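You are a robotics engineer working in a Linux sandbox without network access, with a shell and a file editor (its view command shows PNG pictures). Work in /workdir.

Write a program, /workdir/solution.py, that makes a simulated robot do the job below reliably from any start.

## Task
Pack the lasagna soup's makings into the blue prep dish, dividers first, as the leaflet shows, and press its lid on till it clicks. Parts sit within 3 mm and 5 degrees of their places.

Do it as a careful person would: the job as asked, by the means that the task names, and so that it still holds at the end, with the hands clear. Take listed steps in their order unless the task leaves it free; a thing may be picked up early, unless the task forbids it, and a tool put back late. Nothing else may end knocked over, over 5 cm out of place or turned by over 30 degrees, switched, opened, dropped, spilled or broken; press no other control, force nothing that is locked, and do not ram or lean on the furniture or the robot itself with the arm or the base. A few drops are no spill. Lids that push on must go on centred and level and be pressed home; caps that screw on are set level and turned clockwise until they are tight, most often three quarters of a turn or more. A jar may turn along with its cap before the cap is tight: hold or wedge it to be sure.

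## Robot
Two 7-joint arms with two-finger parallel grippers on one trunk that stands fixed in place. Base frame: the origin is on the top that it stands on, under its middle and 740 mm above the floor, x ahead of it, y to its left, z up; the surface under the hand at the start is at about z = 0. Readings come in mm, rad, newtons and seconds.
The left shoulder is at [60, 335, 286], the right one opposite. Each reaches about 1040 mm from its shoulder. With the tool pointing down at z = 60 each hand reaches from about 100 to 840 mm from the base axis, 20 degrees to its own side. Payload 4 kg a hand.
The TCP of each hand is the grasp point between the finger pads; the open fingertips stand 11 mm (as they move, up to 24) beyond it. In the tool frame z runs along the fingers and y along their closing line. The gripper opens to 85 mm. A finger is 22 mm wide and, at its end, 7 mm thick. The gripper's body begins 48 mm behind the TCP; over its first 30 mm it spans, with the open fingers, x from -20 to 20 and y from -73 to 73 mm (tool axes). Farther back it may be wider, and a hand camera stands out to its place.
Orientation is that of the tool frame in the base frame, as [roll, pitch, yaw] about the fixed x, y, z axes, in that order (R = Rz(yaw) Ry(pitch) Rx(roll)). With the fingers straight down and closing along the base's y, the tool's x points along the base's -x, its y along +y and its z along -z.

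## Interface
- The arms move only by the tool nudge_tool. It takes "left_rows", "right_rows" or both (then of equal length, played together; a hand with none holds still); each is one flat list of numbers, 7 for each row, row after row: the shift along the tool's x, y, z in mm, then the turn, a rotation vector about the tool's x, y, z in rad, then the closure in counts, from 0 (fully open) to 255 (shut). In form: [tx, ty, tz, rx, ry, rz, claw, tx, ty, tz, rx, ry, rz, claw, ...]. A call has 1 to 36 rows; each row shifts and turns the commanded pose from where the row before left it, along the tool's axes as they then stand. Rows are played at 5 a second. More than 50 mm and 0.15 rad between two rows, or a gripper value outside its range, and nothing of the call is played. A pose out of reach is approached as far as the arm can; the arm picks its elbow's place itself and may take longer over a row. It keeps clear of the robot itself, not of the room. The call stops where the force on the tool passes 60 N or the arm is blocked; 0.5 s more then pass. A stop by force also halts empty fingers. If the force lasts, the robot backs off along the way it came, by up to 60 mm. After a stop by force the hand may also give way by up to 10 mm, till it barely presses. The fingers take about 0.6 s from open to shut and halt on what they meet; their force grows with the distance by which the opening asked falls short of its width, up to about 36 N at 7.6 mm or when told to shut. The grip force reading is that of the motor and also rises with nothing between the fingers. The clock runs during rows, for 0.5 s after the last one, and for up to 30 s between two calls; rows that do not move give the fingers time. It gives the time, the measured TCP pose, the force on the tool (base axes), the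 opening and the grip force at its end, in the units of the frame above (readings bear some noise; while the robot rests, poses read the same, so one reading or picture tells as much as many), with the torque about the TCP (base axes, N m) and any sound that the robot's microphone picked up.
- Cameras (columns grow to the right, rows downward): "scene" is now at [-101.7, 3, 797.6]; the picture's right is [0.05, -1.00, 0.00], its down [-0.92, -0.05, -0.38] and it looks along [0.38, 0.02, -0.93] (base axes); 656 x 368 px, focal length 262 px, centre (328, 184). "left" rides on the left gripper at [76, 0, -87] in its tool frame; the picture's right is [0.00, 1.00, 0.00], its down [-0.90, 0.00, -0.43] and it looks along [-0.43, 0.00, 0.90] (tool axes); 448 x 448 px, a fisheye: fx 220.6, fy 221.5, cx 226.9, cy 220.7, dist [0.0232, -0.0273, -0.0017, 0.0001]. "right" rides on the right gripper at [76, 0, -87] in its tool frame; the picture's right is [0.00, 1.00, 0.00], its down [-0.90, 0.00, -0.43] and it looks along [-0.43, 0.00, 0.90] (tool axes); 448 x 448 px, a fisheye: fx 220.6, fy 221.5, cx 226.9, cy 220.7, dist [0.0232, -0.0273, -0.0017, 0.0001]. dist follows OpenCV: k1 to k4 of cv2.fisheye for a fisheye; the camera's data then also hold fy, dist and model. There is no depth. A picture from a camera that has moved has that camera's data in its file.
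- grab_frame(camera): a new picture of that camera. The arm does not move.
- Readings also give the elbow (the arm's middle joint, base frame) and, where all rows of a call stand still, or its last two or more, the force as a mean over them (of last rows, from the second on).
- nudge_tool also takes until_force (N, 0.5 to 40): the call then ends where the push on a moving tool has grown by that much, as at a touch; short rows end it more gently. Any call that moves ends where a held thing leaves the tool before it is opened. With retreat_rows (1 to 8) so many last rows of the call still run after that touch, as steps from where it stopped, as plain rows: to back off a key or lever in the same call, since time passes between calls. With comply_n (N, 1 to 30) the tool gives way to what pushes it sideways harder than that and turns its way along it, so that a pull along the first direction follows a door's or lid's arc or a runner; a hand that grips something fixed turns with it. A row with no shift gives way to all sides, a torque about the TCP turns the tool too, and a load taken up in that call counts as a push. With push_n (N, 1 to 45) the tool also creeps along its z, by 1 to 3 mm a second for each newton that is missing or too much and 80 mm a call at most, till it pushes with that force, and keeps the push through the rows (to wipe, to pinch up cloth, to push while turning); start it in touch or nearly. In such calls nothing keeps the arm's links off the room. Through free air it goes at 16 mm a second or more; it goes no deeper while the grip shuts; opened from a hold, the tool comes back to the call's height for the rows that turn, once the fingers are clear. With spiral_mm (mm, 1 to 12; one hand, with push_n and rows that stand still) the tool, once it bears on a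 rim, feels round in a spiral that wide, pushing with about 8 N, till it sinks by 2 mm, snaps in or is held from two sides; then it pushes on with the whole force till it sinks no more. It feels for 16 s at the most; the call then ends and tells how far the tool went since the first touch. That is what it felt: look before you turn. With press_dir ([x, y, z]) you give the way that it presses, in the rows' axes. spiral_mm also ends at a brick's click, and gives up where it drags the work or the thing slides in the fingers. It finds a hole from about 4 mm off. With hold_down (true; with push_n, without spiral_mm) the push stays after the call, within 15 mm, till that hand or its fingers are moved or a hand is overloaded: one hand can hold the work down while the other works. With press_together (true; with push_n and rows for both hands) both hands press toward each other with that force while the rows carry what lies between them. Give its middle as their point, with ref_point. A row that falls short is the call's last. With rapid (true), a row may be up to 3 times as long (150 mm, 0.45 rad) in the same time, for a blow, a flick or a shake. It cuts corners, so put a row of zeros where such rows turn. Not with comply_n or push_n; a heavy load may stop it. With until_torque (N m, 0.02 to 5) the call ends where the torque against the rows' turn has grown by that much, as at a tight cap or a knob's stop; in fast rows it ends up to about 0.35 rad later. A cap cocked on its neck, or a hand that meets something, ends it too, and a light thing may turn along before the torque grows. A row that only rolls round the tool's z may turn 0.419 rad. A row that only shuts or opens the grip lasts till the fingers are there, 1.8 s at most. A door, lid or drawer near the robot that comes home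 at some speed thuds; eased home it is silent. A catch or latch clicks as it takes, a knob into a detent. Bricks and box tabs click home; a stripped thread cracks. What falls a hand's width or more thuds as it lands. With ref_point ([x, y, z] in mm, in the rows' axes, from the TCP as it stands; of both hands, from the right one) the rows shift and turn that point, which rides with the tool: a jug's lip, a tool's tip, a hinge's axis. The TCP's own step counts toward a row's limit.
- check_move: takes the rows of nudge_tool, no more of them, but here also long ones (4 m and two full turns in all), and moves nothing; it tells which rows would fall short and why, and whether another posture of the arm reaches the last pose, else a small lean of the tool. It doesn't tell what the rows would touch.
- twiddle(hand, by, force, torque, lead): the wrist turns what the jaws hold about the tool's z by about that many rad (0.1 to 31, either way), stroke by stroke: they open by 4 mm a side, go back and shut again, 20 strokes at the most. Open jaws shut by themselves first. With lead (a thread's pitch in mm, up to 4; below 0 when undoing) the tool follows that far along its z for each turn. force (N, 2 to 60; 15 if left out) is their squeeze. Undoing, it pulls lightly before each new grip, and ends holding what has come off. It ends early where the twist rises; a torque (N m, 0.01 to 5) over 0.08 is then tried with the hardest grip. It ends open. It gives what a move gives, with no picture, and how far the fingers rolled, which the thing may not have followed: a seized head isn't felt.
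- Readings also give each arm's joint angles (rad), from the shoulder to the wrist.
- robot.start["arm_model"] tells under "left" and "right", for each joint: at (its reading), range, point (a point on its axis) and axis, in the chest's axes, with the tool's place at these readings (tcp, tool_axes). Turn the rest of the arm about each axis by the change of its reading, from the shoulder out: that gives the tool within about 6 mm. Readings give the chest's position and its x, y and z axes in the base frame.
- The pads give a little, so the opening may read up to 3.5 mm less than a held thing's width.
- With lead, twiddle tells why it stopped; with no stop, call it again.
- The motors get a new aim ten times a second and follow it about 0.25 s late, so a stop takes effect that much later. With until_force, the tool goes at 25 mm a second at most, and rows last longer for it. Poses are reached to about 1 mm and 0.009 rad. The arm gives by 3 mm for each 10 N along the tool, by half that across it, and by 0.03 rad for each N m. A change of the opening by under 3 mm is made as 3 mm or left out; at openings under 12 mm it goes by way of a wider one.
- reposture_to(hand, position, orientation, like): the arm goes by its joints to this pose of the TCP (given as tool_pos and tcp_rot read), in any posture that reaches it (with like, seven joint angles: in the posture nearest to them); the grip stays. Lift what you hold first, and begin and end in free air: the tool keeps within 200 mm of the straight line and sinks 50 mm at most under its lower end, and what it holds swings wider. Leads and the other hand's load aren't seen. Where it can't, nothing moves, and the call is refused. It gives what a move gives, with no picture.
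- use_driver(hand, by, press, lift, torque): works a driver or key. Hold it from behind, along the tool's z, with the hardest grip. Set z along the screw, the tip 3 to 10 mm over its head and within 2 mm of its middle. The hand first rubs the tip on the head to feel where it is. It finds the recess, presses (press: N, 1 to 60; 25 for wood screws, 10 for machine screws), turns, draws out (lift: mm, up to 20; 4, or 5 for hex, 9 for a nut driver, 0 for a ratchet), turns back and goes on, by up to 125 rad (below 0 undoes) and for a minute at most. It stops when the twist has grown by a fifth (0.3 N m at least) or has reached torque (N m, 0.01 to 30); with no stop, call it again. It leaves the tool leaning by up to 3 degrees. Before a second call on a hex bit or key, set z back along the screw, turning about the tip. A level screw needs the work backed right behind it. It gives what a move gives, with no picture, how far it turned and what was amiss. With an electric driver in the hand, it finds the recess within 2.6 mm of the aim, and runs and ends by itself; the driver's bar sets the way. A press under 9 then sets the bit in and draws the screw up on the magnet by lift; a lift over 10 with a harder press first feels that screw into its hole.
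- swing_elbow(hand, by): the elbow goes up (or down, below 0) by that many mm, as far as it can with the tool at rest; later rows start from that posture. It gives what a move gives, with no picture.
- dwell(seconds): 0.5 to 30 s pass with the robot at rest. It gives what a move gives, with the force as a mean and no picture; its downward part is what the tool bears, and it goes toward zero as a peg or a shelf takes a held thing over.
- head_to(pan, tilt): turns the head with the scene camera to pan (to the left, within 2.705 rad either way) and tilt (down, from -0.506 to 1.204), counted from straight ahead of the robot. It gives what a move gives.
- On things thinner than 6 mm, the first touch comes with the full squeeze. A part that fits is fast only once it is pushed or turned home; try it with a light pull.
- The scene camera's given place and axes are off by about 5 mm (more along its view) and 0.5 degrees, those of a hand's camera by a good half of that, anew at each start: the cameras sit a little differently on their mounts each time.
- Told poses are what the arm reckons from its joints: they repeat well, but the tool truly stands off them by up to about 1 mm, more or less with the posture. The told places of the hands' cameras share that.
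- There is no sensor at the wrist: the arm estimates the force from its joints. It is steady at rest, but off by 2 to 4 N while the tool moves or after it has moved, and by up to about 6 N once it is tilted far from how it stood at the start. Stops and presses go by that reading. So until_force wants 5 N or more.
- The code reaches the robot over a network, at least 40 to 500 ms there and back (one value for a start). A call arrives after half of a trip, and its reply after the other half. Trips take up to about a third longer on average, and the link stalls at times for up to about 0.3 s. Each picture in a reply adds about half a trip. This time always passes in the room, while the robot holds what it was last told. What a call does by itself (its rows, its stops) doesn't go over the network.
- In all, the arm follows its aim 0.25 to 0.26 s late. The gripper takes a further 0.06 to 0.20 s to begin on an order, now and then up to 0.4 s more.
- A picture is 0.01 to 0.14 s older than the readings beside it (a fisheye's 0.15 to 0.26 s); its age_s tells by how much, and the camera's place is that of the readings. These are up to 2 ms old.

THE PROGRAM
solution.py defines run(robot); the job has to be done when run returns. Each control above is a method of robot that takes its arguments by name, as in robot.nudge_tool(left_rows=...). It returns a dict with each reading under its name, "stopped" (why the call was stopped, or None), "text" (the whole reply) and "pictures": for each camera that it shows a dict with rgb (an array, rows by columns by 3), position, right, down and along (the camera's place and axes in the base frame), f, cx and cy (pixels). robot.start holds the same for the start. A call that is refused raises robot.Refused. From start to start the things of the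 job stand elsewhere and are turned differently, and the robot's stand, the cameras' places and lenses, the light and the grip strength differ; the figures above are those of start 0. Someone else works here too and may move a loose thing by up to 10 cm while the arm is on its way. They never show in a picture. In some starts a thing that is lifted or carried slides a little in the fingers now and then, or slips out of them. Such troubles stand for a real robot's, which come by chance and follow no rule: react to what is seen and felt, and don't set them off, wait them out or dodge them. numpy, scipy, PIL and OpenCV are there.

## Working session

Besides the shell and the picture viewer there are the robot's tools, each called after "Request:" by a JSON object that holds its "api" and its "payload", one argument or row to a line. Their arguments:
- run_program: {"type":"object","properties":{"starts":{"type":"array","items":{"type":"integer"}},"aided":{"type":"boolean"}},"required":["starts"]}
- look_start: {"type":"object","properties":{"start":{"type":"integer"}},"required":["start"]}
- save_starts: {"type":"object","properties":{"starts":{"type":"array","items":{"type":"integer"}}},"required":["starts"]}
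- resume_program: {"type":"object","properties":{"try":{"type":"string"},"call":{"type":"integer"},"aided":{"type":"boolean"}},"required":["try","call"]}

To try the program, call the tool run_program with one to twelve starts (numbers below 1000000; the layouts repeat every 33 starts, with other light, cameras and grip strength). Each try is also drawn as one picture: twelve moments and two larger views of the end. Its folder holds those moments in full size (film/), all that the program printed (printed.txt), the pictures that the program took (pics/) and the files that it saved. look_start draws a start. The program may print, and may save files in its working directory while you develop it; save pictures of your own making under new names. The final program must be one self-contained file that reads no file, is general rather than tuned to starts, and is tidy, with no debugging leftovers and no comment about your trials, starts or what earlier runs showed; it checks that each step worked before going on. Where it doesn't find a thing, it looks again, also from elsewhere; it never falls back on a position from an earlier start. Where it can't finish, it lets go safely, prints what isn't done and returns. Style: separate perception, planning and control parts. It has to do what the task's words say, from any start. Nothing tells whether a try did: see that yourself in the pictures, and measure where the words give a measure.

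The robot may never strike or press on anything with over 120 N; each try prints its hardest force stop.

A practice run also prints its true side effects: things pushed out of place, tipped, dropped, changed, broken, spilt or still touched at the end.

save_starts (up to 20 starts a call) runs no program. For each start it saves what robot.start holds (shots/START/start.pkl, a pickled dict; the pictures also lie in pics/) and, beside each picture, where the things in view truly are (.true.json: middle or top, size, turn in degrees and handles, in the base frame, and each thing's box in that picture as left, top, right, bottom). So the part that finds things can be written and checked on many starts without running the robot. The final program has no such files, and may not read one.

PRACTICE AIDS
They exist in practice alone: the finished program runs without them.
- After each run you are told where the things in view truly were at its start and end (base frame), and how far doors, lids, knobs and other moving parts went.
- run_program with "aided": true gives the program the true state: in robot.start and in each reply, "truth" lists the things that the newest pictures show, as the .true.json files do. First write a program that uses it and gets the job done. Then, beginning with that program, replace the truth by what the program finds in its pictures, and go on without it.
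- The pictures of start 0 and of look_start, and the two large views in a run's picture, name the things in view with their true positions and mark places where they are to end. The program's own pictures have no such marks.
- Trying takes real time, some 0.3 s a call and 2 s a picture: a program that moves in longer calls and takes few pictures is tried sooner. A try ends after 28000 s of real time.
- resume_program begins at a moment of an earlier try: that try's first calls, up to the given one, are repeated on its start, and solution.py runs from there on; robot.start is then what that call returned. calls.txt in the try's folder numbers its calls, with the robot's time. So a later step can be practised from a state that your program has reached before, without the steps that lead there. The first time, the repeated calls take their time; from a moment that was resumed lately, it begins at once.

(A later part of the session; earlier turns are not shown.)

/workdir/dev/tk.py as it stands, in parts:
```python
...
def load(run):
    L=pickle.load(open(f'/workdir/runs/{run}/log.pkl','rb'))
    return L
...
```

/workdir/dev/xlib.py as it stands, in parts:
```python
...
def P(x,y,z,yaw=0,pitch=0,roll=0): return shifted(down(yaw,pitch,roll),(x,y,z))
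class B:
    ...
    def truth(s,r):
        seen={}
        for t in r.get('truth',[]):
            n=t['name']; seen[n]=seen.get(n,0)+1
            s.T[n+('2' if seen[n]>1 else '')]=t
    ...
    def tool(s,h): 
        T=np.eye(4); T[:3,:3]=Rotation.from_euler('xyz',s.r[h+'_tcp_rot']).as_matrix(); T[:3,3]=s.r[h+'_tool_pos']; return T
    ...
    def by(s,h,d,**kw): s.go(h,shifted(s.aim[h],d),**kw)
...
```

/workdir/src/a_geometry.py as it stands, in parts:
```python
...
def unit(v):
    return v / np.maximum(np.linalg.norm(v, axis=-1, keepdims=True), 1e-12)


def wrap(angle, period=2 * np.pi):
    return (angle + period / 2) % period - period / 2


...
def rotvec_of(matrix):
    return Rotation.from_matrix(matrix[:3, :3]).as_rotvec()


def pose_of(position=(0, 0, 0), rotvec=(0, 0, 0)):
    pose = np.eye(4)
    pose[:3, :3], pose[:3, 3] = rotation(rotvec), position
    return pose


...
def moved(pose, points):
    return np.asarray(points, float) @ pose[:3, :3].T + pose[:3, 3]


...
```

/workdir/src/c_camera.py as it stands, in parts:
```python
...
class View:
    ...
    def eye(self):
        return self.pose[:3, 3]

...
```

Request:
{"api": "run_program", "payload": {
  "starts": [17],
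  "aided": true
}}

```text
start 17: the program ran to its end; ended at 113 s after 59 calls; force stops 0; side effects: none; picture: runs/009_start17/film.png
truly, at the start (base frame, mm): prep dish middle [359.0, 192.0, 29.0], turned -176.0 degrees; long divider middle [302.0, -218.0, 30.0], turned -113.0 degrees; short divider middle [257.0, -200.0, 30.0], turned -113.0 degrees; browned sausage middle [466.0, 425.0, 19.0], turned -85.0 degrees; browned sausage middle [516.0, 426.0, 19.0], turned -90.0 degrees; lasagna noodle bundle middle [302.0, 375.0, 13.0], turned -144.0 degrees; onion tub middle [299.0, 0.0, 21.0], turned -166.0 degrees; spinach tub middle [162.0, 296.0, 21.0], turned -77.0 degrees; dish lid middle [613.0, -193.0, 17.0], turned 169.0 degrees; oblong plate middle [491.0, 425.0, 6.0], turned -88.0 degrees; divider holder middle [279.0, -209.0, 10.0], turned -113.0 degrees; leaflet middle [693.0, 153.0, 133.0], turned -93.0 degrees
truly, at the end (base frame, mm): prep dish middle [359.0, 191.0, 29.0], turned -176.0 degrees; long divider middle [302.0, -218.0, 30.0], turned -113.0 degrees; short divider middle [257.0, -200.0, 30.0], turned -113.0 degrees; browned sausage middle [466.0, 425.0, 19.0], turned -85.0 degrees; browned sausage middle [516.0, 426.0, 19.0], turned -90.0 degrees; lasagna noodle bundle middle [302.0, 375.0, 13.0], turned -144.0 degrees; onion tub middle [299.0, 0.0, 21.0], turned -166.0 degrees; spinach tub middle [162.0, 296.0, 21.0], turned -77.0 degrees; dish lid middle [613.0, -193.0, 17.0], turned 169.0 degrees; leaflet middle [693.0, 153.0, 133.0], turned -93.0 degrees; oblong plate middle [491.0, 425.0, 6.0], turned -88.0 degrees; divider holder middle [279.0, -209.0, 10.0], turned -113.0 degrees
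z 51.9 [-37.53  38.21  72.  ] [0.0, -0.6, 1.7] stopped in row 7 (left hand): the force on the tool changed by as much as was asked; the commanded pose now lies on the row's line, as far along as the tool got
   TRUTH prep dish [359.0, 192.0, 29.0] -176.0 tilt 0 [0.0, 58.0] in dish [ 0.  0. 29.] 0.0
52 52.0 tip z 52.0 [-38.29  38.77  72.7 ] [-0.8, -1.0, 1.6] stopped in row 7 (left hand): the force on the tool changed by as much as was asked; the commanded pose now lies on the row's line, as far along as the tool got
   TRUTH prep dish [359.0, 192.0, 29.0] -176.0 tilt 0 [0.0, 58.0] in dish [ 0.  0. 29.] 0.0
49 48.8 tip z 27.4 [-37.49  37.31  48.7 ] [-2.6, -0.5, -0.1] stopped in row 19 (left hand): the force on the tool changed by as much as was asked; the commanded pose now lies on the row's line, as far along as the tool got
   TRUTH prep dish [359.0, 192.0, 29.0] -176.0 tilt 0 [0.0, 58.0] in dish [ 0.  0. 29.] 0.0
46 46.0 tip z 19.3 [-38.4   38.57  41.1 ] [-1.3, 0.2, -1.6] stopped in row 24 (left hand): the force on the tool changed by as much as was asked; the commanded pose now lies on the row's line, as far along as the tool got
   TRUTH prep dish [359.0, 191.0, 29.0] -176.0 tilt 0 [0.0, 58.0] in dish [ 0.  0. 29.] 0.0
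43 42.8 tip z 19.4 [-37.93  39.64  41.6 ] [-0.7, -1.8, 2.0] stopped in row 23 (left hand): the force on the tool changed by as much as was asked; the commanded pose now lies on the row's line, as far along as the tool got
   TRUTH prep dish [359.0, 191.0, 29.0] -176.0 tilt 0 [0.0, 58.0] in dish [ 0.  0. 29.] 0.0
40 40.0 tip z 17.9 [-37.91  38.44  40.5 ] [-1.4, -0.7, -0.1] stopped in row 25 (left hand): the force on the tool changed by as much as was asked; the commanded pose now lies on the row's line, as far along as the tool got
   TRUTH prep dish [359.0, 191.0, 29.0] -176.0 tilt 0 [0.0, 58.0] in dish [ 0.  0. 29.] 0.0
35 34.8 tip z 16.4 [-38.35  37.87  39.6 ] [-2.1, -0.1, 0.0] stopped in row 26 (left hand): the force on the tool changed by as much as was asked; the commanded pose now lies on the row's line, as far along as the tool got
   TRUTH prep dish [359.0, 191.0, 29.0] -176.0 tilt 0 [0.0, 58.0] in dish [ 0.  0. 29.] 0.0
30 30.0 tip z 16.0 [-37.86  39.14  39.7 ] [-2.2, -0.3, -1.3] stopped in row 26 (left hand): the force on the tool changed by as much as was asked; the commanded pose now lies on the row's line, as far along as the tool got
   TRUTH prep dish [359.0, 191.0, 29.0] -176.0 tilt 0 [0.0, 58.0] in dish [ 0.  0. 29.] 0.0
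```

```bash
cd /workdir; cut -c1-330 runs/009_start17/printed.txt | head -50
```

```text
 r [ 450.  -620.5  300.2] err [ 0.  -0.5  0.2] [ 3 -3  1] F [0.0, 0.1, -0.1] gap 85.2 0.0  
 l [411.2  97.  204.9] err [109.2 315.   74.9] [  -2   -3 -632] F [-1.8, -1.5, 0.2] gap 24.5 0.1  {'left hand out of reach, approached as far as the arm can': 'row 8 (row 8: joint 6, 7 at its end (1 is at the shoulder); short by 23.0 mm and 0.052 rad)'}
 l [410.2  96.6 204. ] err [108.2 314.6 150. ] [  -5    0 -630] F [0.3, -0.1, -0.8] gap 24.5 0.1  {'left hand out of reach, approached as far as the arm can': 'row 1 (row 1: joint 6, 7 at its end (1 is at the shoulder); short by 18.0 mm and 0.035 rad)'}
grip l [410.4  97.  204.1] err [0.2 0.4 0.1] [ 1 -6  1] F [-0.6, -2.2, 0.7] gap 0.0 29.5  
lift l [409.4  96.7 202.8] err [107.4 314.7  72.8] [  -2   -6 -629] F [0.3, -2.0, 0.5] gap 0.0 29.1  {'left hand out of reach, approached as far as the arm can': 'row 1 (row 1: joint 6, 7 at its end (1 is at the shoulder); short by 14.0 mm and 0.035 rad)'}
   TRUTH long divider [302.0, -218.0, 30.0] -113.0 tilt 0 [6.0, 54.0] in dish [ 85.5 405.   30. ] 63.0
 l [358.5 191.4 130.2] err [-0.5 -0.6  0.2] [-2  4 -2] F [-0.2, -2.0, -0.9] gap 0.0 28.6  
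 l [358.4 191.8 111.5] err [-0.6 -0.2 -0.5] [0 4 0] F [-1.9, -1.4, 0.9] gap 0.0 29.5  
   TRUTH long divider [302.0, -218.0, 30.0] -113.0 tilt 0 [6.0, 54.0] in dish [ 85.5 405.   30. ] 63.0
in l [358.4 191.3  98. ] err [-0.6 -0.7  0. ] [0 4 0] F [1.4, -1.8, 1.1] gap 0.0 29.5  
   TRUTH long divider [302.0, -218.0, 30.0] -113.0 tilt 0 [6.0, 54.0] in dish [ 85.5 405.   30. ] 63.0
in l [358.9 191.1  80.2] err [-0.1 -0.9  0.2] [0 4 0] F [0.1, 0.0, -0.8] gap 0.0 28.6  
   TRUTH long divider [302.0, -218.0, 30.0] -113.0 tilt 0 [6.0, 54.0] in dish [ 85.5 405.   30. ] 63.0
in l [358.7 191.7  59.8] err [-0.3 -0.3 -0.2] [0 4 0] F [-1.5, -2.1, -1.2] gap 0.0 29.0  
   TRUTH long divider [302.0, -218.0, 30.0] -113.0 tilt 0 [6.0, 54.0] in dish [ 85.5 405.   30. ] 63.0
in l [358.8 191.   51.7] err [-0.2 -1.  -0.3] [0 4 0] F [-0.5, -1.7, -1.1] gap 0.0 28.9  
   TRUTH long divider [302.0, -218.0, 30.0] -113.0 tilt 0 [6.0, 54.0] in dish [ 85.5 405.   30. ] 63.0
 l [358.8 191.   51.6] err [-0.2 -1.  -0.4] [0 4 0] F [-0.5, -1.8, -1.1] gap 24.0 0.0  
 l [358.6 191.6 129.6] err [-0.4 -0.4 -0.4] [-2  0 -2] F [-2.8, -0.2, -2.8] gap 24.0 0.1  
   TRUTH long divider [302.0, -218.0, 30.0] -113.0 tilt 0 [6.0, 54.0] in dish [ 85.5 405.   30. ] 63.0
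   TRUTH short divider [257.0, -200.0, 30.0] -113.0 tilt 0 [6.0, 54.0] in dish [129.1 383.9  30. ] 63.0
   TRUTH prep dish [359.0, 192.0, 29.0] -176.0 tilt 0 [0.0, 58.0] in dish [ 0.  0. 29.] 0.0
 l [320.6  50.1 129.8] err [ 71.4 268.5  -0.2] [   7    3 -721] F [-2.3, 0.7, -1.8] gap 24.0 0.0  {'left hand out of reach, approached as far as the arm can': 'row 4 (row 4: joint 6, 7 at its end (1 is at the shoulder); short by 8.0 mm and 0.017 rad)'}
 l [320.5  49.8 130.2] err [ 71.3 268.2  76.2] [  -1   -1 -721] F [-1.0, -0.4, -0.8] gap 24.0 0.1  {'left hand out of reach, approached as far as the arm can': 'row 1 (row 1: joint 6, 7 at its end (1 is at the shoulder); short by 19.0 mm and 0.052 rad)'}
grip l [320.5  49.8 130.2] err [0. 0. 0.] [0 0 0] F [-1.0, -0.4, -0.7] gap 0.0 32.1  
lift l [319.6  49.7 130. ] err [ 70.4 268.1   0. ] [  -1   -1 -721] F [-0.4, -0.7, 0.5] gap 0.0 32.1  {'left hand out of reach, approached as far as the arm can': 'row 1 (row 1: joint 6, 7 at its end (1 is at the shoulder); short by 14.0 mm and 0.035 rad)'}
   TRUTH short divider [257.0, -200.0, 30.0] -113.0 tilt 0 [6.0, 54.0] in dish [129.1 383.9  30. ] 63.0
 l [319.5  50.9 129.9] err [  -8.2 -159.    -0.1] [  -9    9 1959] F [-0.9, -1.3, 1.3] gap 0.0 31.9  {'left hand out of reach, approached as far as the arm can': 'row 1 (row 1: joint 6, 7 at its end (1 is at the shoulder); short by 4.0 mm and 0.14 rad)'}
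 l [327.9 209.  112.4] err [ 0.2 -0.9  0.4] [ 4  4 -6] F [-1.8, -0.9, -0.1] gap 0.0 32.1  
   TRUTH short divider [257.0, -200.0, 30.0] -113.0 tilt 0 [6.0, 54.0] in dish [129.1 383.9  30. ] 63.0
in l [327.6 209.7  98. ] err [-0.1 -0.2  0. ] [ 4  4 -4] F [-0.7, -0.1, -0.4] gap 0.0 32.6  
   TRUTH short divider [257.0, -200.0, 30.0] -113.0 tilt 0 [6.0, 54.0] in dish [129.1 383.9  30. ] 63.0
in l [327.9 209.8  80. ] err [ 0.2 -0.1  0. ] [ 4  4 -4] F [-0.7, -0.9, -1.3] gap 0.0 32.5  
   TRUTH short divider [257.0, -200.0, 30.0] -113.0 tilt 0 [6.0, 54.0] in dish [129.1 383.9  30. ] 63.0
in l [327.4 209.5  59.7] err [-0.3 -0.4 -0.3] [ 4  4 -4] F [-1.6, -0.9, -0.9] gap 0.0 32.2  
   TRUTH short divider [257.0, -200.0, 30.0] -113.0 tilt 0 [6.0, 54.0] in dish [129.1 383.9  30. ] 63.0
in l [327.4 209.5  51.8] err [-0.3 -0.4 -0.2] [ 4  4 -4] F [-0.8, -0.9, 0.9] gap 0.0 32.2  
   TRUTH short divider [257.0, -200.0, 30.0] -113.0 tilt 0 [6.0, 54.0] in dish [129.1 383.9  30. ] 63.0
 l [327.4 209.5  51.7] err [-0.3 -0.4 -0.3] [ 4  4 -4] F [-0.8, -0.8, 0.9] gap 24.0 0.0  
 l [327.7 209.6 130.3] err [ 0.  -0.3  0.3] [ 4  2 -4] F [-0.8, -2.4, -1.7] gap 24.0 0.1  
   TRUTH long divider [302.0, -218.0, 30.0] -113.0 tilt 0 [6.0, 54.0] in dish [ 85.5 405.   30. ] 63.0
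   TRUTH short divider [257.0, -200.0, 30.0] -113.0 tilt 0 [6.0, 54.0] in dish [129.1 383.9  30. ] 63.0
   TRUTH prep dish [359.0, 192.0, 29.0] -176.0 tilt 0 [0.0, 58.0] in dish [ 0.  0. 29.] 0.0
 l [399.4 156.1 130. ] err [-0.2 -0.1  0. ] [ 2 -2  0] F [-2.4, -0.8, -1.3] gap 24.0 0.0  
PROBE
58 58.0 tip z 52.1 [-38.08  38.95  71.6 ] [-0.3, -0.3, 0.1] stopped in row 8 (left hand): the force on the tool changed by as much as was asked; the commanded pose now lies on the row's line, as far along as the tool got
   TRUTH prep dish [359.0, 192.0, 29.0] -176.0 tilt 0 [0.0, 58.0] in dish [ 0.  0. 29.] 0.0
55 54.8 tip z 51.9 [-37.53  38.21  72.  ] [0.0, -0.6, 1.7] stopped in row 7 (left hand): the force on the tool changed by as much as was asked; the commanded pose now lies on the row's line, as far along as the tool got
   TRUTH prep dish [359.0, 192.0, 29.0] -176.0 tilt 0 [0.0, 58.0] in dish [ 0.  0. 29.] 0.0
52 52.0 tip z 52.0 [-38.29  38.77  72.7 ] [-0.8, -1.0, 1.6] stopped in row 7 (left hand): the force on the tool changed by as much as was asked; the commanded pose now lies on the row's line, as far along as the tool got
```

View /workdir/runs/009_start17/film.png

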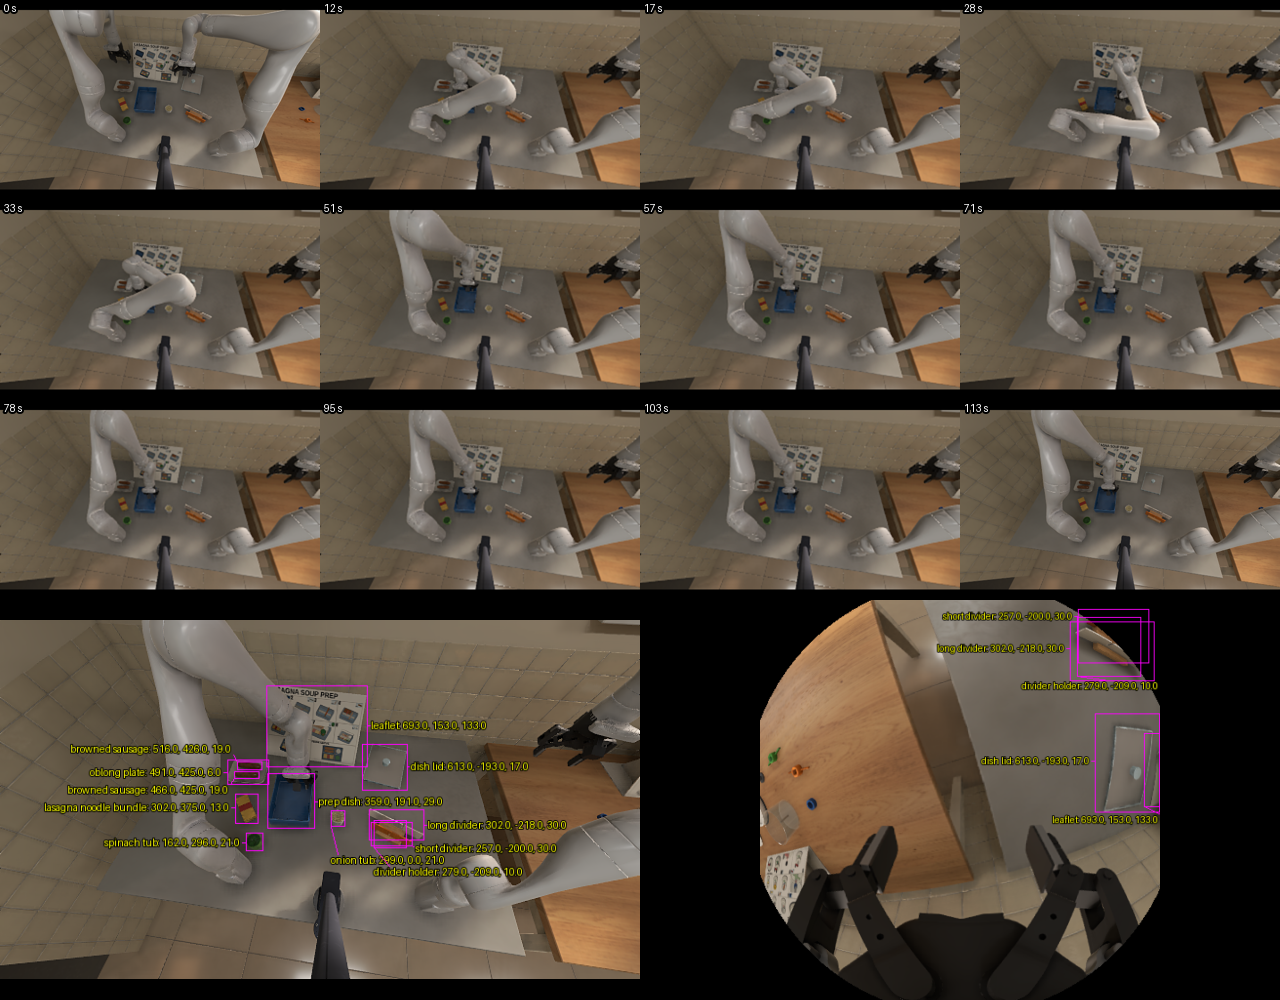

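```bash
cd /workdir; python3 - <<'E'
import pickle,numpy as np
d=pickle.load(open('shots/17/start.pkl','rb'))
print([k for k in d])
m=d['arm_model']; print(m.keys())
for h in ('left','right'):
  for k,v in m[h].items():
    if isinstance(v,list) and isinstance(v[0],dict):
        for j in v: print(j)
    else: print(k,v)
print(d['chest position'],d['chest axes'],d['left_tool_pos'],d['left_elbow'])
print({k:v for k,v in d['pictures']['left'].items() if k!='rgb'})
for s in range(0,33,2):
    d=pickle.load(open(f'shots/{s}/start.pkl','rb')); print(s,d['left_joint angles'],np.round(d['left_tool_pos']),d['right_joint angles'],np.round(d['right_tool_pos']),d['head pan, tilt'],d['chest position'])
E
```

```text
['stopped', 'text', 'time_s', 'left_tool_pos', 'left_tcp_rot', 'left_contact_force', 'left_wrist_torque', 'left_finger_gap', 'left_gripper_force', 'left_joint angles', 'left_elbow', 'right_tool_pos', 'right_tcp_rot', 'right_contact_force', 'right_wrist_torque', 'right_finger_gap', 'right_gripper_force', 'right_joint angles', 'right_elbow', 'chest position', 'chest axes', 'head pan, tilt', 'pictures', 'arm_model']
dict_keys(['left', 'right'])
at [0.37123, 0.40806, 0.67963, 1.54479, -0.26232, 1.28177, -2.79933]
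range [[-3.05433, 3.05433], [-2.19911, 2.19911], [-3.05433, 3.05433], [0.03491, 2.53073], [-3.05433, 3.05433], [-2.04204, 2.04204], [-3.05433, 3.05433]]
point [[60.0, 330.0, -128.3], [61.9, 335.0, 0.0], [142.0, 310.7, 193.1], [221.5, 274.4, 384.7], [411.2, 335.8, 323.7], [506.9, 369.8, 293.6], [506.9, 369.8, 126.1]]
axis [[0.0, 0.0, -1.0], [0.3627, 0.9319, 0.0], [0.3697, -0.1439, 0.9179], [-0.2555, 0.9341, 0.2493], [0.9026, 0.3229, -0.2847], [-0.3366, 0.9417, 0.0008], [0.0, 0.0009, -1.0]]
slides [False, False, False, False, False, False, False]
tcp [506.9, 369.9, -15.9]
tool_axes [[-1.0, -0.0009, 0.0], [-0.0009, 1.0, 0.0009], [0.0, 0.0009, -1.0]]
at [0.34418, 0.47787, -0.38502, 1.45944, 0.18378, 1.23988, 2.39197]
range [[-3.05433, 3.05433], [-2.19911, 2.19911], [-3.05433, 3.05433], [0.03491, 2.53073], [-3.05433, 3.05433], [-2.04204, 2.04204], [-3.05433, 3.05433]]
point [[60.0, -330.0, -128.3], [61.8, -335.1, 0.0], [155.0, -308.4, 186.9], [242.1, -270.9, 374.8], [382.4, -131.7, 308.1], [455.6, -63.3, 273.7], [455.4, -63.2, 106.3]]
axis [[0.0, 0.0, 1.0], [-0.3375, 0.9413, 0.0], [-0.4329, -0.1552, -0.888], [-0.6267, 0.7599, 0.1727], [-0.6921, -0.6446, 0.3249], [-0.6816, 0.7317, -0.0001], [-0.0001, 0.0001, 1.0]]
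slides [False, False, False, False, False, False, False]
tcp [455.5, -63.2, -35.8]
tool_axes [[-1.0, -0.0002, -0.0001], [-0.0002, 1.0, -0.0001], [0.0001, -0.0001, -1.0]]
[0.0, 0.1, 285.9] [[1.0, 0.0004, 0.0], [-0.0004, 1.0, 0.0], [0.0, 0.0, 1.0]] [506.9, 370.3, 269.7] [221.0, 275.0, 669.9]
{'position': array([430. , 371. , 356.8]), 'right': array([-1.5e-03,  1.0e+00,  2.0e-04]), 'down': array([0.9022, 0.0012, 0.4314]), 'along': array([ 4.314e-01,  8.000e-04, -9.022e-01]), 'f': 220.6, 'cx': 226.9, 'cy': 220.7, 'fy': 221.5, 'dist': array([ 0.0232, -0.0273, -0.0017,  0.0001]), 'model': 'fisheye', 'age_s': 0.231}
0 [0.023, 0.4, -0.698, 1.478, 0.26, 1.358, 2.403] [444. 122. 301.] [-0.777, 0.691, -1.517, 1.632, 0.693, 1.489, 2.349] [ 456. -295.  283.] [0.054, 1.185] [-0.0, 0.3, 285.9]
2 [0.141, 0.251, 0.527, 1.578, -0.127, 1.347, -2.742] [452. 435. 313.] [0.607, 0.29, -0.188, 1.417, 0.054, 1.44, 2.346] [374. -39. 339.] [0.264, 1.077] [-0.0, -0.1, 285.5]
4 [-0.909, 0.534, -1.468, 1.6, 0.532, 1.492, 2.553] [437. 322. 320.] [0.67, 0.304, -0.105, 1.518, 0.031, 1.319, 2.367] [374. -38. 300.] [0.182, 1.131] [-0.0, -0.1, 285.4]
6 [0.056, 0.264, -0.49, 1.459, 0.124, 1.45, 2.594] [430. 162. 346.] [0.021, 0.389, -0.642, 1.587, 0.243, 1.246, 2.438] [ 440. -135.  268.] [-0.059, 1.072] [-0.1, 0.1, 285.8]
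8 [0.239, 0.398, -0.447, 1.431, 0.173, 1.353, 2.449] [449.  96. 298.] [-0.778, 0.691, -1.52, 1.634, 0.693, 1.489, 2.347] [ 456. -295.  283.] [-0.257, 1.098] [0.0, 0.2, 285.7]
10 [-0.695, 0.592, -1.665, 1.599, 0.59, 1.6, 2.171] [402. 224. 342.] [0.503, 0.234, -0.248, 1.506, 0.058, 1.407, 2.395] [369. -72. 336.] [0.145, 1.016] [-0.0, 0.1, 285.9]
12 [-0.016, 0.309, -0.613, 1.531, 0.18, 1.36, 2.529] [432. 156. 313.] [-0.182, 0.314, -0.782, 1.588, 0.225, 1.332, 2.512] [ 426. -174.  305.] [-0.035, 1.094] [-0.1, -0.0, 285.9]
14 [-0.745, 0.609, -1.323, 1.71, 0.611, 1.316, 2.438] [456. 297. 249.] [-0.127, 0.321, -0.773, 1.466, 0.223, 1.445, 2.494] [ 431. -159.  339.] [0.093, 1.019] [-0.1, -0.1, 285.8]
16 [-1.002, 0.504, -1.408, 1.759, 0.513, 1.326, 2.623] [420. 345. 276.] [0.45, 0.497, -0.281, 1.403, 0.138, 1.26, 2.4] [458. -41. 252.] [0.267, 1.133] [0.0, -0.0, 285.8]
18 [0.154, 0.321, -0.442, 1.478, 0.136, 1.375, 2.538] [439. 136. 316.] [-0.641, 0.344, -1.3, 1.569, 0.333, 1.482, 2.468] [ 404. -219.  349.] [-0.152, 1.044] [0.1, 0.0, 285.8]
20 [0.391, 0.661, -0.33, 1.005, 0.201, 1.503, 2.473] [542.  38. 290.] [0.506, 0.445, 1.025, 1.682, -0.401, 1.243, -2.536] [ 474. -410.  249.] [0.072, 0.873] [0.1, -0.0, 285.7]
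22 [0.497, 0.421, 1.03, 1.689, -0.379, 1.248, -2.525] [466. 420. 256.] [0.429, 0.492, -0.307, 1.405, 0.152, 1.267, 2.395] [458. -44. 255.] [0.419, 1.15] [-0.1, -0.0, 285.9]
24 [0.349, 0.476, -0.389, 1.431, 0.183, 1.269, 2.388] [456.  60. 259.] [-0.801, 0.679, -1.534, 1.625, 0.682, 1.506, 2.365] [ 453. -301.  291.] [-0.176, 1.026] [0.0, 0.0, 285.9]
26 [0.106, 0.483, 0.747, 1.477, -0.333, 1.311, -2.471] [501. 499. 264.] [0.634, 0.288, -0.147, 1.456, 0.042, 1.401, 2.36] [374. -41. 327.] [0.309, 1.201] [-0.0, -0.1, 285.8]
28 [-0.785, 0.623, -1.393, 1.695, 0.628, 1.365, 2.426] [452. 301. 261.] [0.024, 0.405, -0.658, 1.58, 0.258, 1.244, 2.416] [ 441. -129.  265.] [0.138, 1.107] [0.1, -0.1, 285.8]
30 [2.108, -0.581, 1.225, 1.714, 0.545, 1.635, 2.236] [373. 269. 355.] [0.136, 0.421, -0.543, 1.567, 0.227, 1.216, 2.421] [ 446. -114.  254.] [-0.206, 1.077] [0.1, 0.2, 285.9]
32 [0.187, 0.443, -0.525, 1.522, 0.229, 1.239, 2.395] [450.  96. 257.] [-0.85, 0.674, -1.573, 1.63, 0.674, 1.525, 2.382] [ 446. -310.  299.] [-0.124, 1.155] [-0.0, 0.1, 285.8]
```

View /workdir/view/scenes0.png

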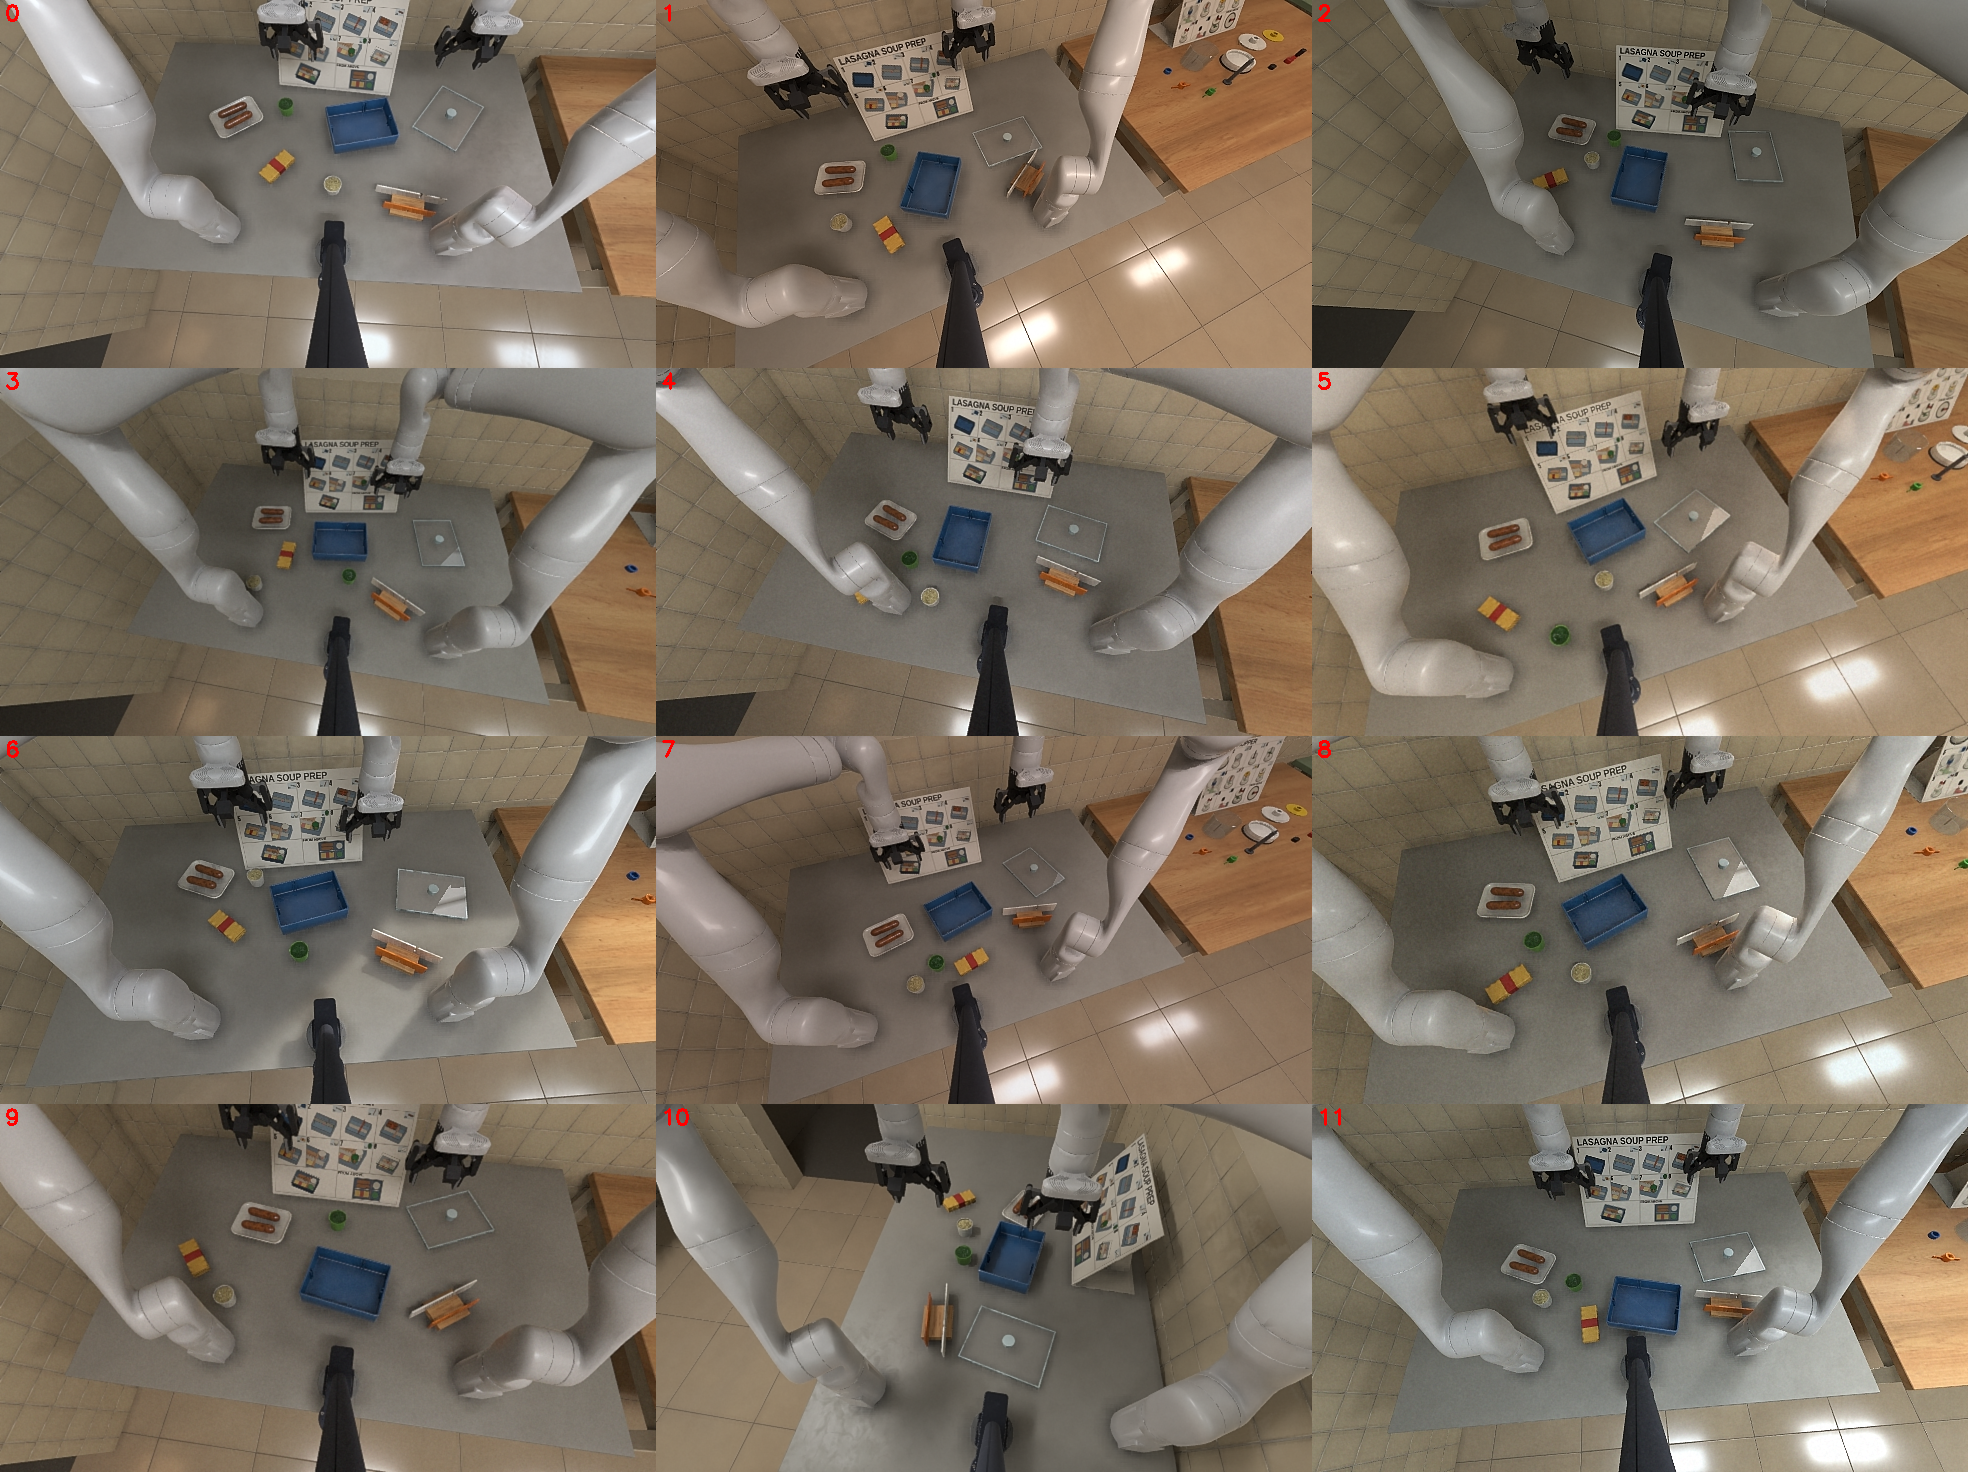

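```bash
cd /workdir; cat > src/e_arm.py <<'E'

# ======================================================================================================
# Planning: the arms' kinematics
# ======================================================================================================

HANDS = ("left", "right")
TOOL_DOWN = np.diag([-1.0, 1.0, -1.0, 1.0])


def other(hand):
    return HANDS[hand == "left"]


def tool_pose(position, yaw=0.0, pitch=0.0, roll=0.0):
    """The tool pointing down and closing across `yaw`, its camera towards -x; it leans to -x by pitch, -y by roll."""
    return pose_of(position, Z * yaw) @ pose_of(rotvec=X * roll) @ pose_of(rotvec=-Y * pitch) @ TOOL_DOWN


def turns(axis, angles):
    """Rotation matrices about one axis, for many angles."""
    cross = np.cross(np.eye(3), axis)
    return np.eye(3) + np.sin(angles)[:, None, None] * cross + (1 - np.cos(angles))[:, None, None] * (cross @ cross)


class Arm:
    """Forward and inverse kinematics of one arm, for many postures at a time."""

    def __init__(self, model, chest):
        self.at, self.limits = np.array(model["at"]), np.array(model["range"])
        self.points = moved(chest, model["point"])
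        self.axes = unit(np.array(model["axis"]) @ chest[:3, :3].T)
        self.tool = chest @ pose_of(model["tcp"], rotvec_of(np.array(model["tool_axes"]).T))
        self.shoulder = self.points[1]

    def forward(self, postures):
        """The tool's poses, and each joint's point and axis."""
        postures = np.atleast_2d(postures)
        turn, shift = np.tile(np.eye(3), (len(postures), 1, 1)), np.zeros((len(postures), 3))
        points, axes = [], []
        for point, axis, angles in zip(self.points, self.axes, (postures - self.at).T):
            points.append(turn @ point + shift)
            axes.append(turn @ axis)
            turn = turn @ turns(axis, angles)
            shift = points[-1] - turn @ point
        tools = np.tile(np.eye(4), (len(postures), 1, 1))
        tools[:, :3, :3], tools[:, :3, 3] = turn @ self.tool[:3, :3], turn @ self.tool[:3, 3] + shift
        return tools, np.stack(points, 1), np.stack(axes, 1)

    def refine(self, postures, targets, rounds=8):
        """Move the postures to the target poses, leaving the upper arm's twist as it is. Tells which arrived."""
        postures = np.array(postures, float)
        for _ in range(rounds):
            tools, points, axes = self.forward(postures)
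            twist = Rotation.from_matrix(targets[:, :3, :3] @ tools[:, :3, :3].transpose(0, 2, 1)).as_rotvec()
            miss = np.hstack([(targets - tools)[:, :3, 3] / 300, twist])
            jac = np.concatenate([np.cross(axes, tools[:, None, :3, 3] - points) / 300, axes], 2)
            jac[:, 2] = 0
            step = (jac @ np.linalg.solve(jac.transpose(0, 2, 1) @ jac + 1e-4 * np.eye(6), miss[..., None]))[..., 0]
            postures += step / np.maximum(np.abs(step).max(1, keepdims=True) / 0.6, 1)
        return postures, np.linalg.norm(miss, axis=1) < 3e-3

    def solve(self, targets, twists):
        """Postures with the elbow up, for target poses and twists of the upper arm. Tells which are usable."""
        postures = np.tile([0.0, 0.6, 0.0, 1.5, 0.0, 1.04, 0.0], (len(targets), 1))
        postures[:, 2] = twists
        _, points, _ = self.forward(postures)
        have, want = points[:, 5] - self.shoulder, targets[:, :3, 3] - WRIST * targets[:, :3, 2] - self.shoulder
        postures[:, 0] = wrap(np.arctan2(want[:, 1], want[:, 0]) - np.arctan2(have[:, 1], have[:, 0])) * self.axes[0, 2]
        tools, _, axes = self.forward(postures)
        now, then = tools[:, :3, 1], targets[:, :3, 1]
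        postures[:, 6] = np.arctan2((np.cross(now, then) * axes[:, 6]).sum(1), (now * then).sum(1))
        postures, arrived = self.refine(postures, targets, 12)
        postures = wrap(postures)
        return postures, arrived & (self.play(postures) > 0)

    def play(self, postures):
        """How far the postures stay from the nearest end of a joint."""
        return np.minimum(postures - self.limits[:, 0], self.limits[:, 1] - postures).min(-1)


WRIST = 309.5
E
cat > dev/mk.sh <<'E'
#!/bin/bash
cd /workdir; cat src/a_geometry.py src/c_camera.py src/e_arm.py dev/xlib.py dev/$1.py > solution.py
E
cat >> dev/xlib.py <<'E'
def arms(r):
    chest=pose_of(r['chest position'],rotvec_of(np.array(r['chest axes']).T))
    return {h:Arm(r['arm_model'][h],chest) for h in HANDS}
def rep(b,h,T,tw=0.,tag='rep',quiet=False):
    A=b.arms[h]
    for t in (tw,tw+.5,tw-.5):
        q,ok=A.solve(T[None],np.array([t]))
        if ok[0] and A.play(q)[0]>.08: break
    q0=np.array(b.r[h+'_joint angles']); t0=b.r['time_s']
    try: b.r=b.robot.reposture_to(hand=h,position=[float(x) for x in T[:3,3]],orientation=[float(x) for x in Rotation.from_matrix(T[:3,:3]).as_euler('xyz')],like=[float(x) for x in q[0]])
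    except b.robot.Refused as e: print(tag,'REFUSED',ok,q0,q[0],e); return False
    b.truth(b.r); M=b.tool(h); b.aim[h]=T
    extra={k:v for k,v in b.r.items() if not k.startswith(('left_','right_','chest','head','truth','text','pict','time','stopped')) and 'allow' not in k}
    if not quiet: print(tag,h[0],ok,'q',q[0],'dq',np.array(b.r[h+'_joint angles'])-q[0],'max move',abs(q[0]-q0).max().round(2),'dt',round(b.r['time_s']-t0,1),'err',(M-T)[:3,3],b.r['stopped'] or '',extra or '')
    return True
E
cat > dev/x3.py <<'E'
def run(robot):
    b=B(robot); b.arms=arms(robot.start)
    print(b.r['left_joint angles'],b.r['left_elbow'])
    rep(b,'right',P(400,-500,400,0.5))
    h='left'
    for T,tw in ((P(400,300,300),0),(P(400,300,300),0.8),(P(400,300,300),0),(P(400,300,200,np.pi),0),(P(400,300,200,4.5),0),(P(400,300,200,0),0),(P(400,-200,150,1),0),(P(200,550,150,2),0),(P(300,-200,150,-1),0),(P(300,100,150,2,.4),0.5)):
        rep(b,h,T,tw)
        q=np.array(b.r['left_joint angles'])
        b.by(h,(0,0,-40),quiet=True); print('   down',np.array(b.r['left_joint angles'])-q,(b.tool(h)-b.aim[h])[:3,3], 'fk err',(b.arms[h].forward(np.array(b.r['left_joint angles']))[0][0]-b.tool(h))[:3,3])
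        b.by(h,(0,0,40),quiet=True); print('   up  ',np.array(b.r['left_joint angles'])-q,(b.tool(h)-b.aim[h])[:3,3])
E
dev/mk.sh x3; cat > /tmp/t.py <<'E'
exec(open('/workdir/solution.py').read())
d=pickle.load(open('/workdir/shots/30/start.pkl','rb')); A=arms(d)
print(d['left_elbow'],A['left'].forward(np.array(d['left_joint angles']))[1][0])
import time
for h in HANDS:
    T=np.array([tool_pose((400,0,60),y,p) for y in (0,2,4) for p in (0,.4)]*3); t=time.time(); print(A[h].solve(T,np.repeat([0,1,-1.5],6)),time.time()-t)
print(tool_pose((1,2,3),.3,.2,.1)-P(1,2,3,.3,.2,.1), tool_pose((0,0,0),0,.2,.1))
E
python3 /tmp/t.py
```

```text
[184.1, 519.1, 641.1] [[ 59.97 330.22 157.6 ]
 [ 64.57 327.43 285.9 ]
 [129.13 423.43 461.76]
 [183.79 519.52 640.93]
 [307.85 352.73 657.72]
 [373.03 269.59 664.67]
 [373.12 269.44 497.17]]
(array([[ 0.77,  0.7 ,  0.  ,  1.74,  0.  ,  0.71,  2.37],
       [ 0.98,  0.64,  0.  ,  2.02,  0.94,  0.41,  1.3 ],
       [ 0.77,  0.7 ,  0.  ,  1.74,  0.  ,  0.71,  0.37],
       [ 0.84,  0.93,  0.  ,  1.29,  0.12,  1.3 ,  0.24],
       [ 0.77,  0.7 ,  0.  ,  1.74, -0.  ,  0.71, -1.63],
       [ 0.52,  0.75,  0.  ,  1.72, -0.55,  0.83, -0.97],
       [ 1.36,  0.9 ,  1.  ,  1.76, -0.9 ,  1.01,  3.14],
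       [ 1.63,  0.86,  1.  ,  2.05, -0.99,  0.45,  3.1 ],
       [ 1.36,  0.9 ,  1.  ,  1.76, -0.9 ,  1.01,  1.14],
       [ 1.3 ,  1.12,  1.  ,  1.32, -0.64,  1.46,  0.82],
       [ 1.36,  0.9 ,  1.  ,  1.76, -0.9 ,  1.01, -0.86],
       [ 1.1 ,  0.97,  1.  ,  1.75, -1.19,  1.35, -0.49],
       [ 0.09,  1.32, -1.5 ,  1.71,  1.33,  1.47,  1.37],
       [ 0.22,  1.34, -1.5 ,  1.99,  1.71,  1.65,  0.94],
       [ 0.09,  1.32, -1.5 ,  1.71,  1.33,  1.47, -0.63],
       [ 0.33,  1.44, -1.5 ,  1.26,  1.25,  1.9 , -0.48],
       [ 0.09,  1.32, -1.5 ,  1.71,  1.33,  1.47, -2.63],
       [-0.15,  1.39, -1.5 ,  1.69,  1.11,  1.2 , -2.32]]), array([ True,  True,  True,  True,  True,  True, False, False,  True,  True,  True,  True,  True,  True,  True,  True,  True,  True])) 0.007306098937988281
(array([[ 0.77,  0.7 ,  0.  ,  1.74,  0.  ,  0.71,  2.37],
       [ 0.98,  0.64,  0.  ,  2.02,  0.94,  0.41,  1.3 ],
       [ 0.77,  0.7 ,  0.  ,  1.74,  0.  ,  0.71, -1.91],
       [ 0.51,  0.71,  0.  ,  1.85, -0.67,  0.67, -1.1 ],
       [ 0.77,  0.7 ,  0.  ,  1.74,  0.  ,  0.71,  0.09],
       [ 0.79,  0.95,  0.  ,  1.26,  0.03,  1.33,  0.06],
       [ 1.36,  0.9 ,  1.  ,  1.77, -0.9 ,  1.01,  3.14],
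       [ 1.63,  0.86,  1.  ,  2.05, -1.  ,  0.45,  3.1 ],
       [ 1.36,  0.9 ,  1.  ,  1.77, -0.9 ,  1.01, -1.14],
       [ 1.13,  0.93,  1.  ,  1.87, -1.28,  1.24, -0.65],
       [ 1.36,  0.9 ,  1.  ,  1.77, -0.9 ,  1.01,  0.86],
       [ 1.24,  1.13,  1.  ,  1.29, -0.71,  1.54,  0.61],
       [ 0.09,  1.32, -1.5 ,  1.71,  1.33,  1.47,  1.36],
       [ 0.22,  1.34, -1.5 ,  1.99,  1.71,  1.65,  0.94],
       [ 0.09,  1.32, -1.5 ,  1.71,  1.33,  1.47, -2.92],
       [-0.2 ,  1.37, -1.5 ,  1.82,  1.22,  1.09, -2.69],
       [ 0.09,  1.32, -1.5 ,  1.71,  1.33,  1.47, -0.92],
       [ 0.29,  1.44, -1.5 ,  1.24,  1.17,  1.86, -0.69]]), array([ True,  True,  True,  True,  True,  True, False, False,  True,  True,  True,  True,  True,  True,  True,  True,  True,  True])) 0.006482362747192383
[[0. 0. 0. 0.]
 [0. 0. 0. 0.]
 [0. 0. 0. 0.]
 [0. 0. 0. 0.]] [[-0.98  0.    0.2   0.  ]
 [ 0.02  1.    0.1   0.  ]
 [-0.2   0.1  -0.98  0.  ]
 [ 0.    0.    0.    1.  ]]
```

Request:
{"api": "run_program", "payload": {
  "starts": [30],
  "aided": true
}}

```text
start 30: the program ran to its end; ended at 133 s after 31 calls; force stops 0; side effects: none; picture: runs/010_start30/film.png
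truly, at the start (base frame, mm): prep dish middle [406.0, 115.0, 29.0], turned -17.0 degrees; long divider middle [229.0, -197.0, 30.0], turned -82.0 degrees; short divider middle [181.0, -204.0, 30.0], turned -82.0 degrees; browned sausage middle [400.0, 409.0, 19.0], turned -108.0 degrees; browned sausage middle [447.0, 390.0, 19.0], turned -113.0 degrees; lasagna noodle bundle middle [208.0, 291.0, 13.0], turned -3.0 degrees; onion tub middle [191.0, 186.0, 21.0], turned -94.0 degrees; spinach tub middle [181.0, 38.0, 21.0], turned 59.0 degrees; dish lid middle [407.0, -333.0, 17.0], turned -3.0 degrees; divider holder middle [205.0, -200.0, 10.0], turned -82.0 degrees; leaflet middle [697.0, 92.0, 133.0], turned -89.0 degrees; oblong plate middle [423.0, 400.0, 6.0], turned -111.0 degrees
truly, at the end (base frame, mm): prep dish middle [406.0, 115.0, 29.0], turned -17.0 degrees; long divider middle [229.0, -197.0, 30.0], turned -82.0 degrees; short divider middle [181.0, -204.0, 30.0], turned -82.0 degrees; browned sausage middle [400.0, 409.0, 19.0], turned -108.0 degrees; browned sausage middle [447.0, 390.0, 19.0], turned -113.0 degrees; lasagna noodle bundle middle [208.0, 291.0, 13.0], turned -3.0 degrees; onion tub middle [191.0, 186.0, 21.0], turned -94.0 degrees; spinach tub middle [181.0, 38.0, 21.0], turned 59.0 degrees; dish lid middle [407.0, -333.0, 17.0], turned -3.0 degrees; divider holder middle [205.0, -200.0, 10.0], turned -82.0 degrees; oblong plate middle [423.0, 400.0, 6.0], turned -111.0 degrees; leaflet middle [697.0, 92.0, 133.0], turned -89.0 degrees
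0.   -0.08  0.03  0.11] [ 0.   0.1 -0.1]
rep l [ True] q [-0.36  0.13 -0.5   1.77  0.06  1.26  2.98] dq [ 0.04 -0.01  0.04  0.   -0.    0.    0.  ] max move 5.85 dt 17.7 err [-0.2 -0.1  0.3]  
   down [ 0.01  0.04  0.    0.09  0.02 -0.13 -0.02] [0.2 0.1 0.1] fk err [-0.01  0.58  0.19]
   up   [ 0. -0.  0.  0.  0. -0.  0.] [-0.2 -0.2 -0.2]
rep l [ True] q [ 0.08  0.21  0.    2.   -0.    0.93 -0.08] dq [-0.04 -0.   -0.05 -0.    0.01  0.   -0.01] max move 3.07 dt 9.8 err [-0.1 -0.1  0.5]  
   down [ 0.04  0.07  0.05  0.07 -0.01 -0.14  0.02] [-0.7  0.2  0.2] fk err [0.64 0.1  0.37]
   up   [ 0.04 -0.    0.05  0.   -0.01 -0.    0.02] [-0.7  0.2  0.2]
rep l [ True] q [ 0.09  0.21  0.    2.   -0.    0.93 -1.44] dq [ 0.04 -0.    0.04  0.   -0.01 -0.    0.02] max move 1.36 dt 4.8 err [-0.2  0.1 -0.2]  
   down [-0.    0.07  0.    0.07 -0.01 -0.14  0.01] [-0.4  0.2 -0.1] fk err [0.67 0.47 0.36]
   up   [0. 0. 0. 0. 0. 0. 0.] [ 0.1  0.4 -0.1]
rep l [ True] q [-0.33  0.25 -0.5   1.98  0.15  0.94  2.89] dq [-0.01  0.   -0.01 -0.    0.    0.    0.  ] max move 4.32 dt 13.3 err [-0.4  0.4 -0.4]  
   down [ 0.03  0.07  0.02  0.07  0.05 -0.13 -0.06] [-0.1 -0.3  0.6] fk err [-0.08  0.46  0.2 ]
   up   [-0.01  0.   -0.01  0.    0.    0.   -0.  ] [-0.1  0.3 -0.1]
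rep l [ True] q [1.   0.9  0.   0.96 0.   1.28 1.14] dq [-0.01 -0.   -0.02  0.01  0.01 -0.   -0.01] max move 1.75 dt 6.0 err [-0.3  0.2 -0.4]  
   down [-0.    0.04 -0.01  0.05  0.   -0.09 -0.  ] [-0.2  0.3 -0.2] fk err [-0.53 -0.56  0.04]
   up   [ 0.01 -0.    0.02  0.   -0.02  0.    0.01] [ 0.1 -0.4  0.9]
rep l [ True] q [-1.01  0.15  0.    2.31  0.    0.69  2.15] dq [ 0.03 -0.    0.04  0.   -0.01  0.    0.01] max move 2.01 dt 6.0 err [-0.3  0.1  0.1]  
   down [-0.    0.11 -0.    0.06 -0.01 -0.17  0.01] [0.1 0.  0.1] fk err [-0.14  0.15  0.38]
   up   [ 0.  0.  0.  0.  0.  0. -0.] [0.2 0.2 0.3]
rep l [ True] q [ 0.9   0.83 -0.5   1.2   0.39  1.2   2.74] dq [-0.01  0.01 -0.03 -0.    0.02  0.01 -0.01] max move 1.88 dt 5.7 err [-0.2 -0.8 -0.3]  
   down [ 0.    0.04  0.01  0.05  0.02 -0.09 -0.02] [-0.6 -0.5 -0.4] fk err [ 0.3   1.19 -0.22]
   up   [-0.01 -0.   -0.01  0.    0.01  0.   -0.  ] [-0.7 -0.3  0.7]
rep l [ True] q [ 1.2   0.57  0.5   1.79 -0.11  1.22  0.48] dq [-0.04 -0.01 -0.06 -0.    0.03 -0.01 -0.03] max move 2.24 dt 7.5 err [ 0.   0.  -0.3]  
   down [-0.    0.07  0.01  0.04 -0.04 -0.1   0.02] [ 0.2  0.2 -0.2] fk err [-0.36  0.69  0.09]
   up   [ 0.01  0.    0.02  0.   -0.01  0.    0.  ] [-0.1  0.2 -0.2]
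```

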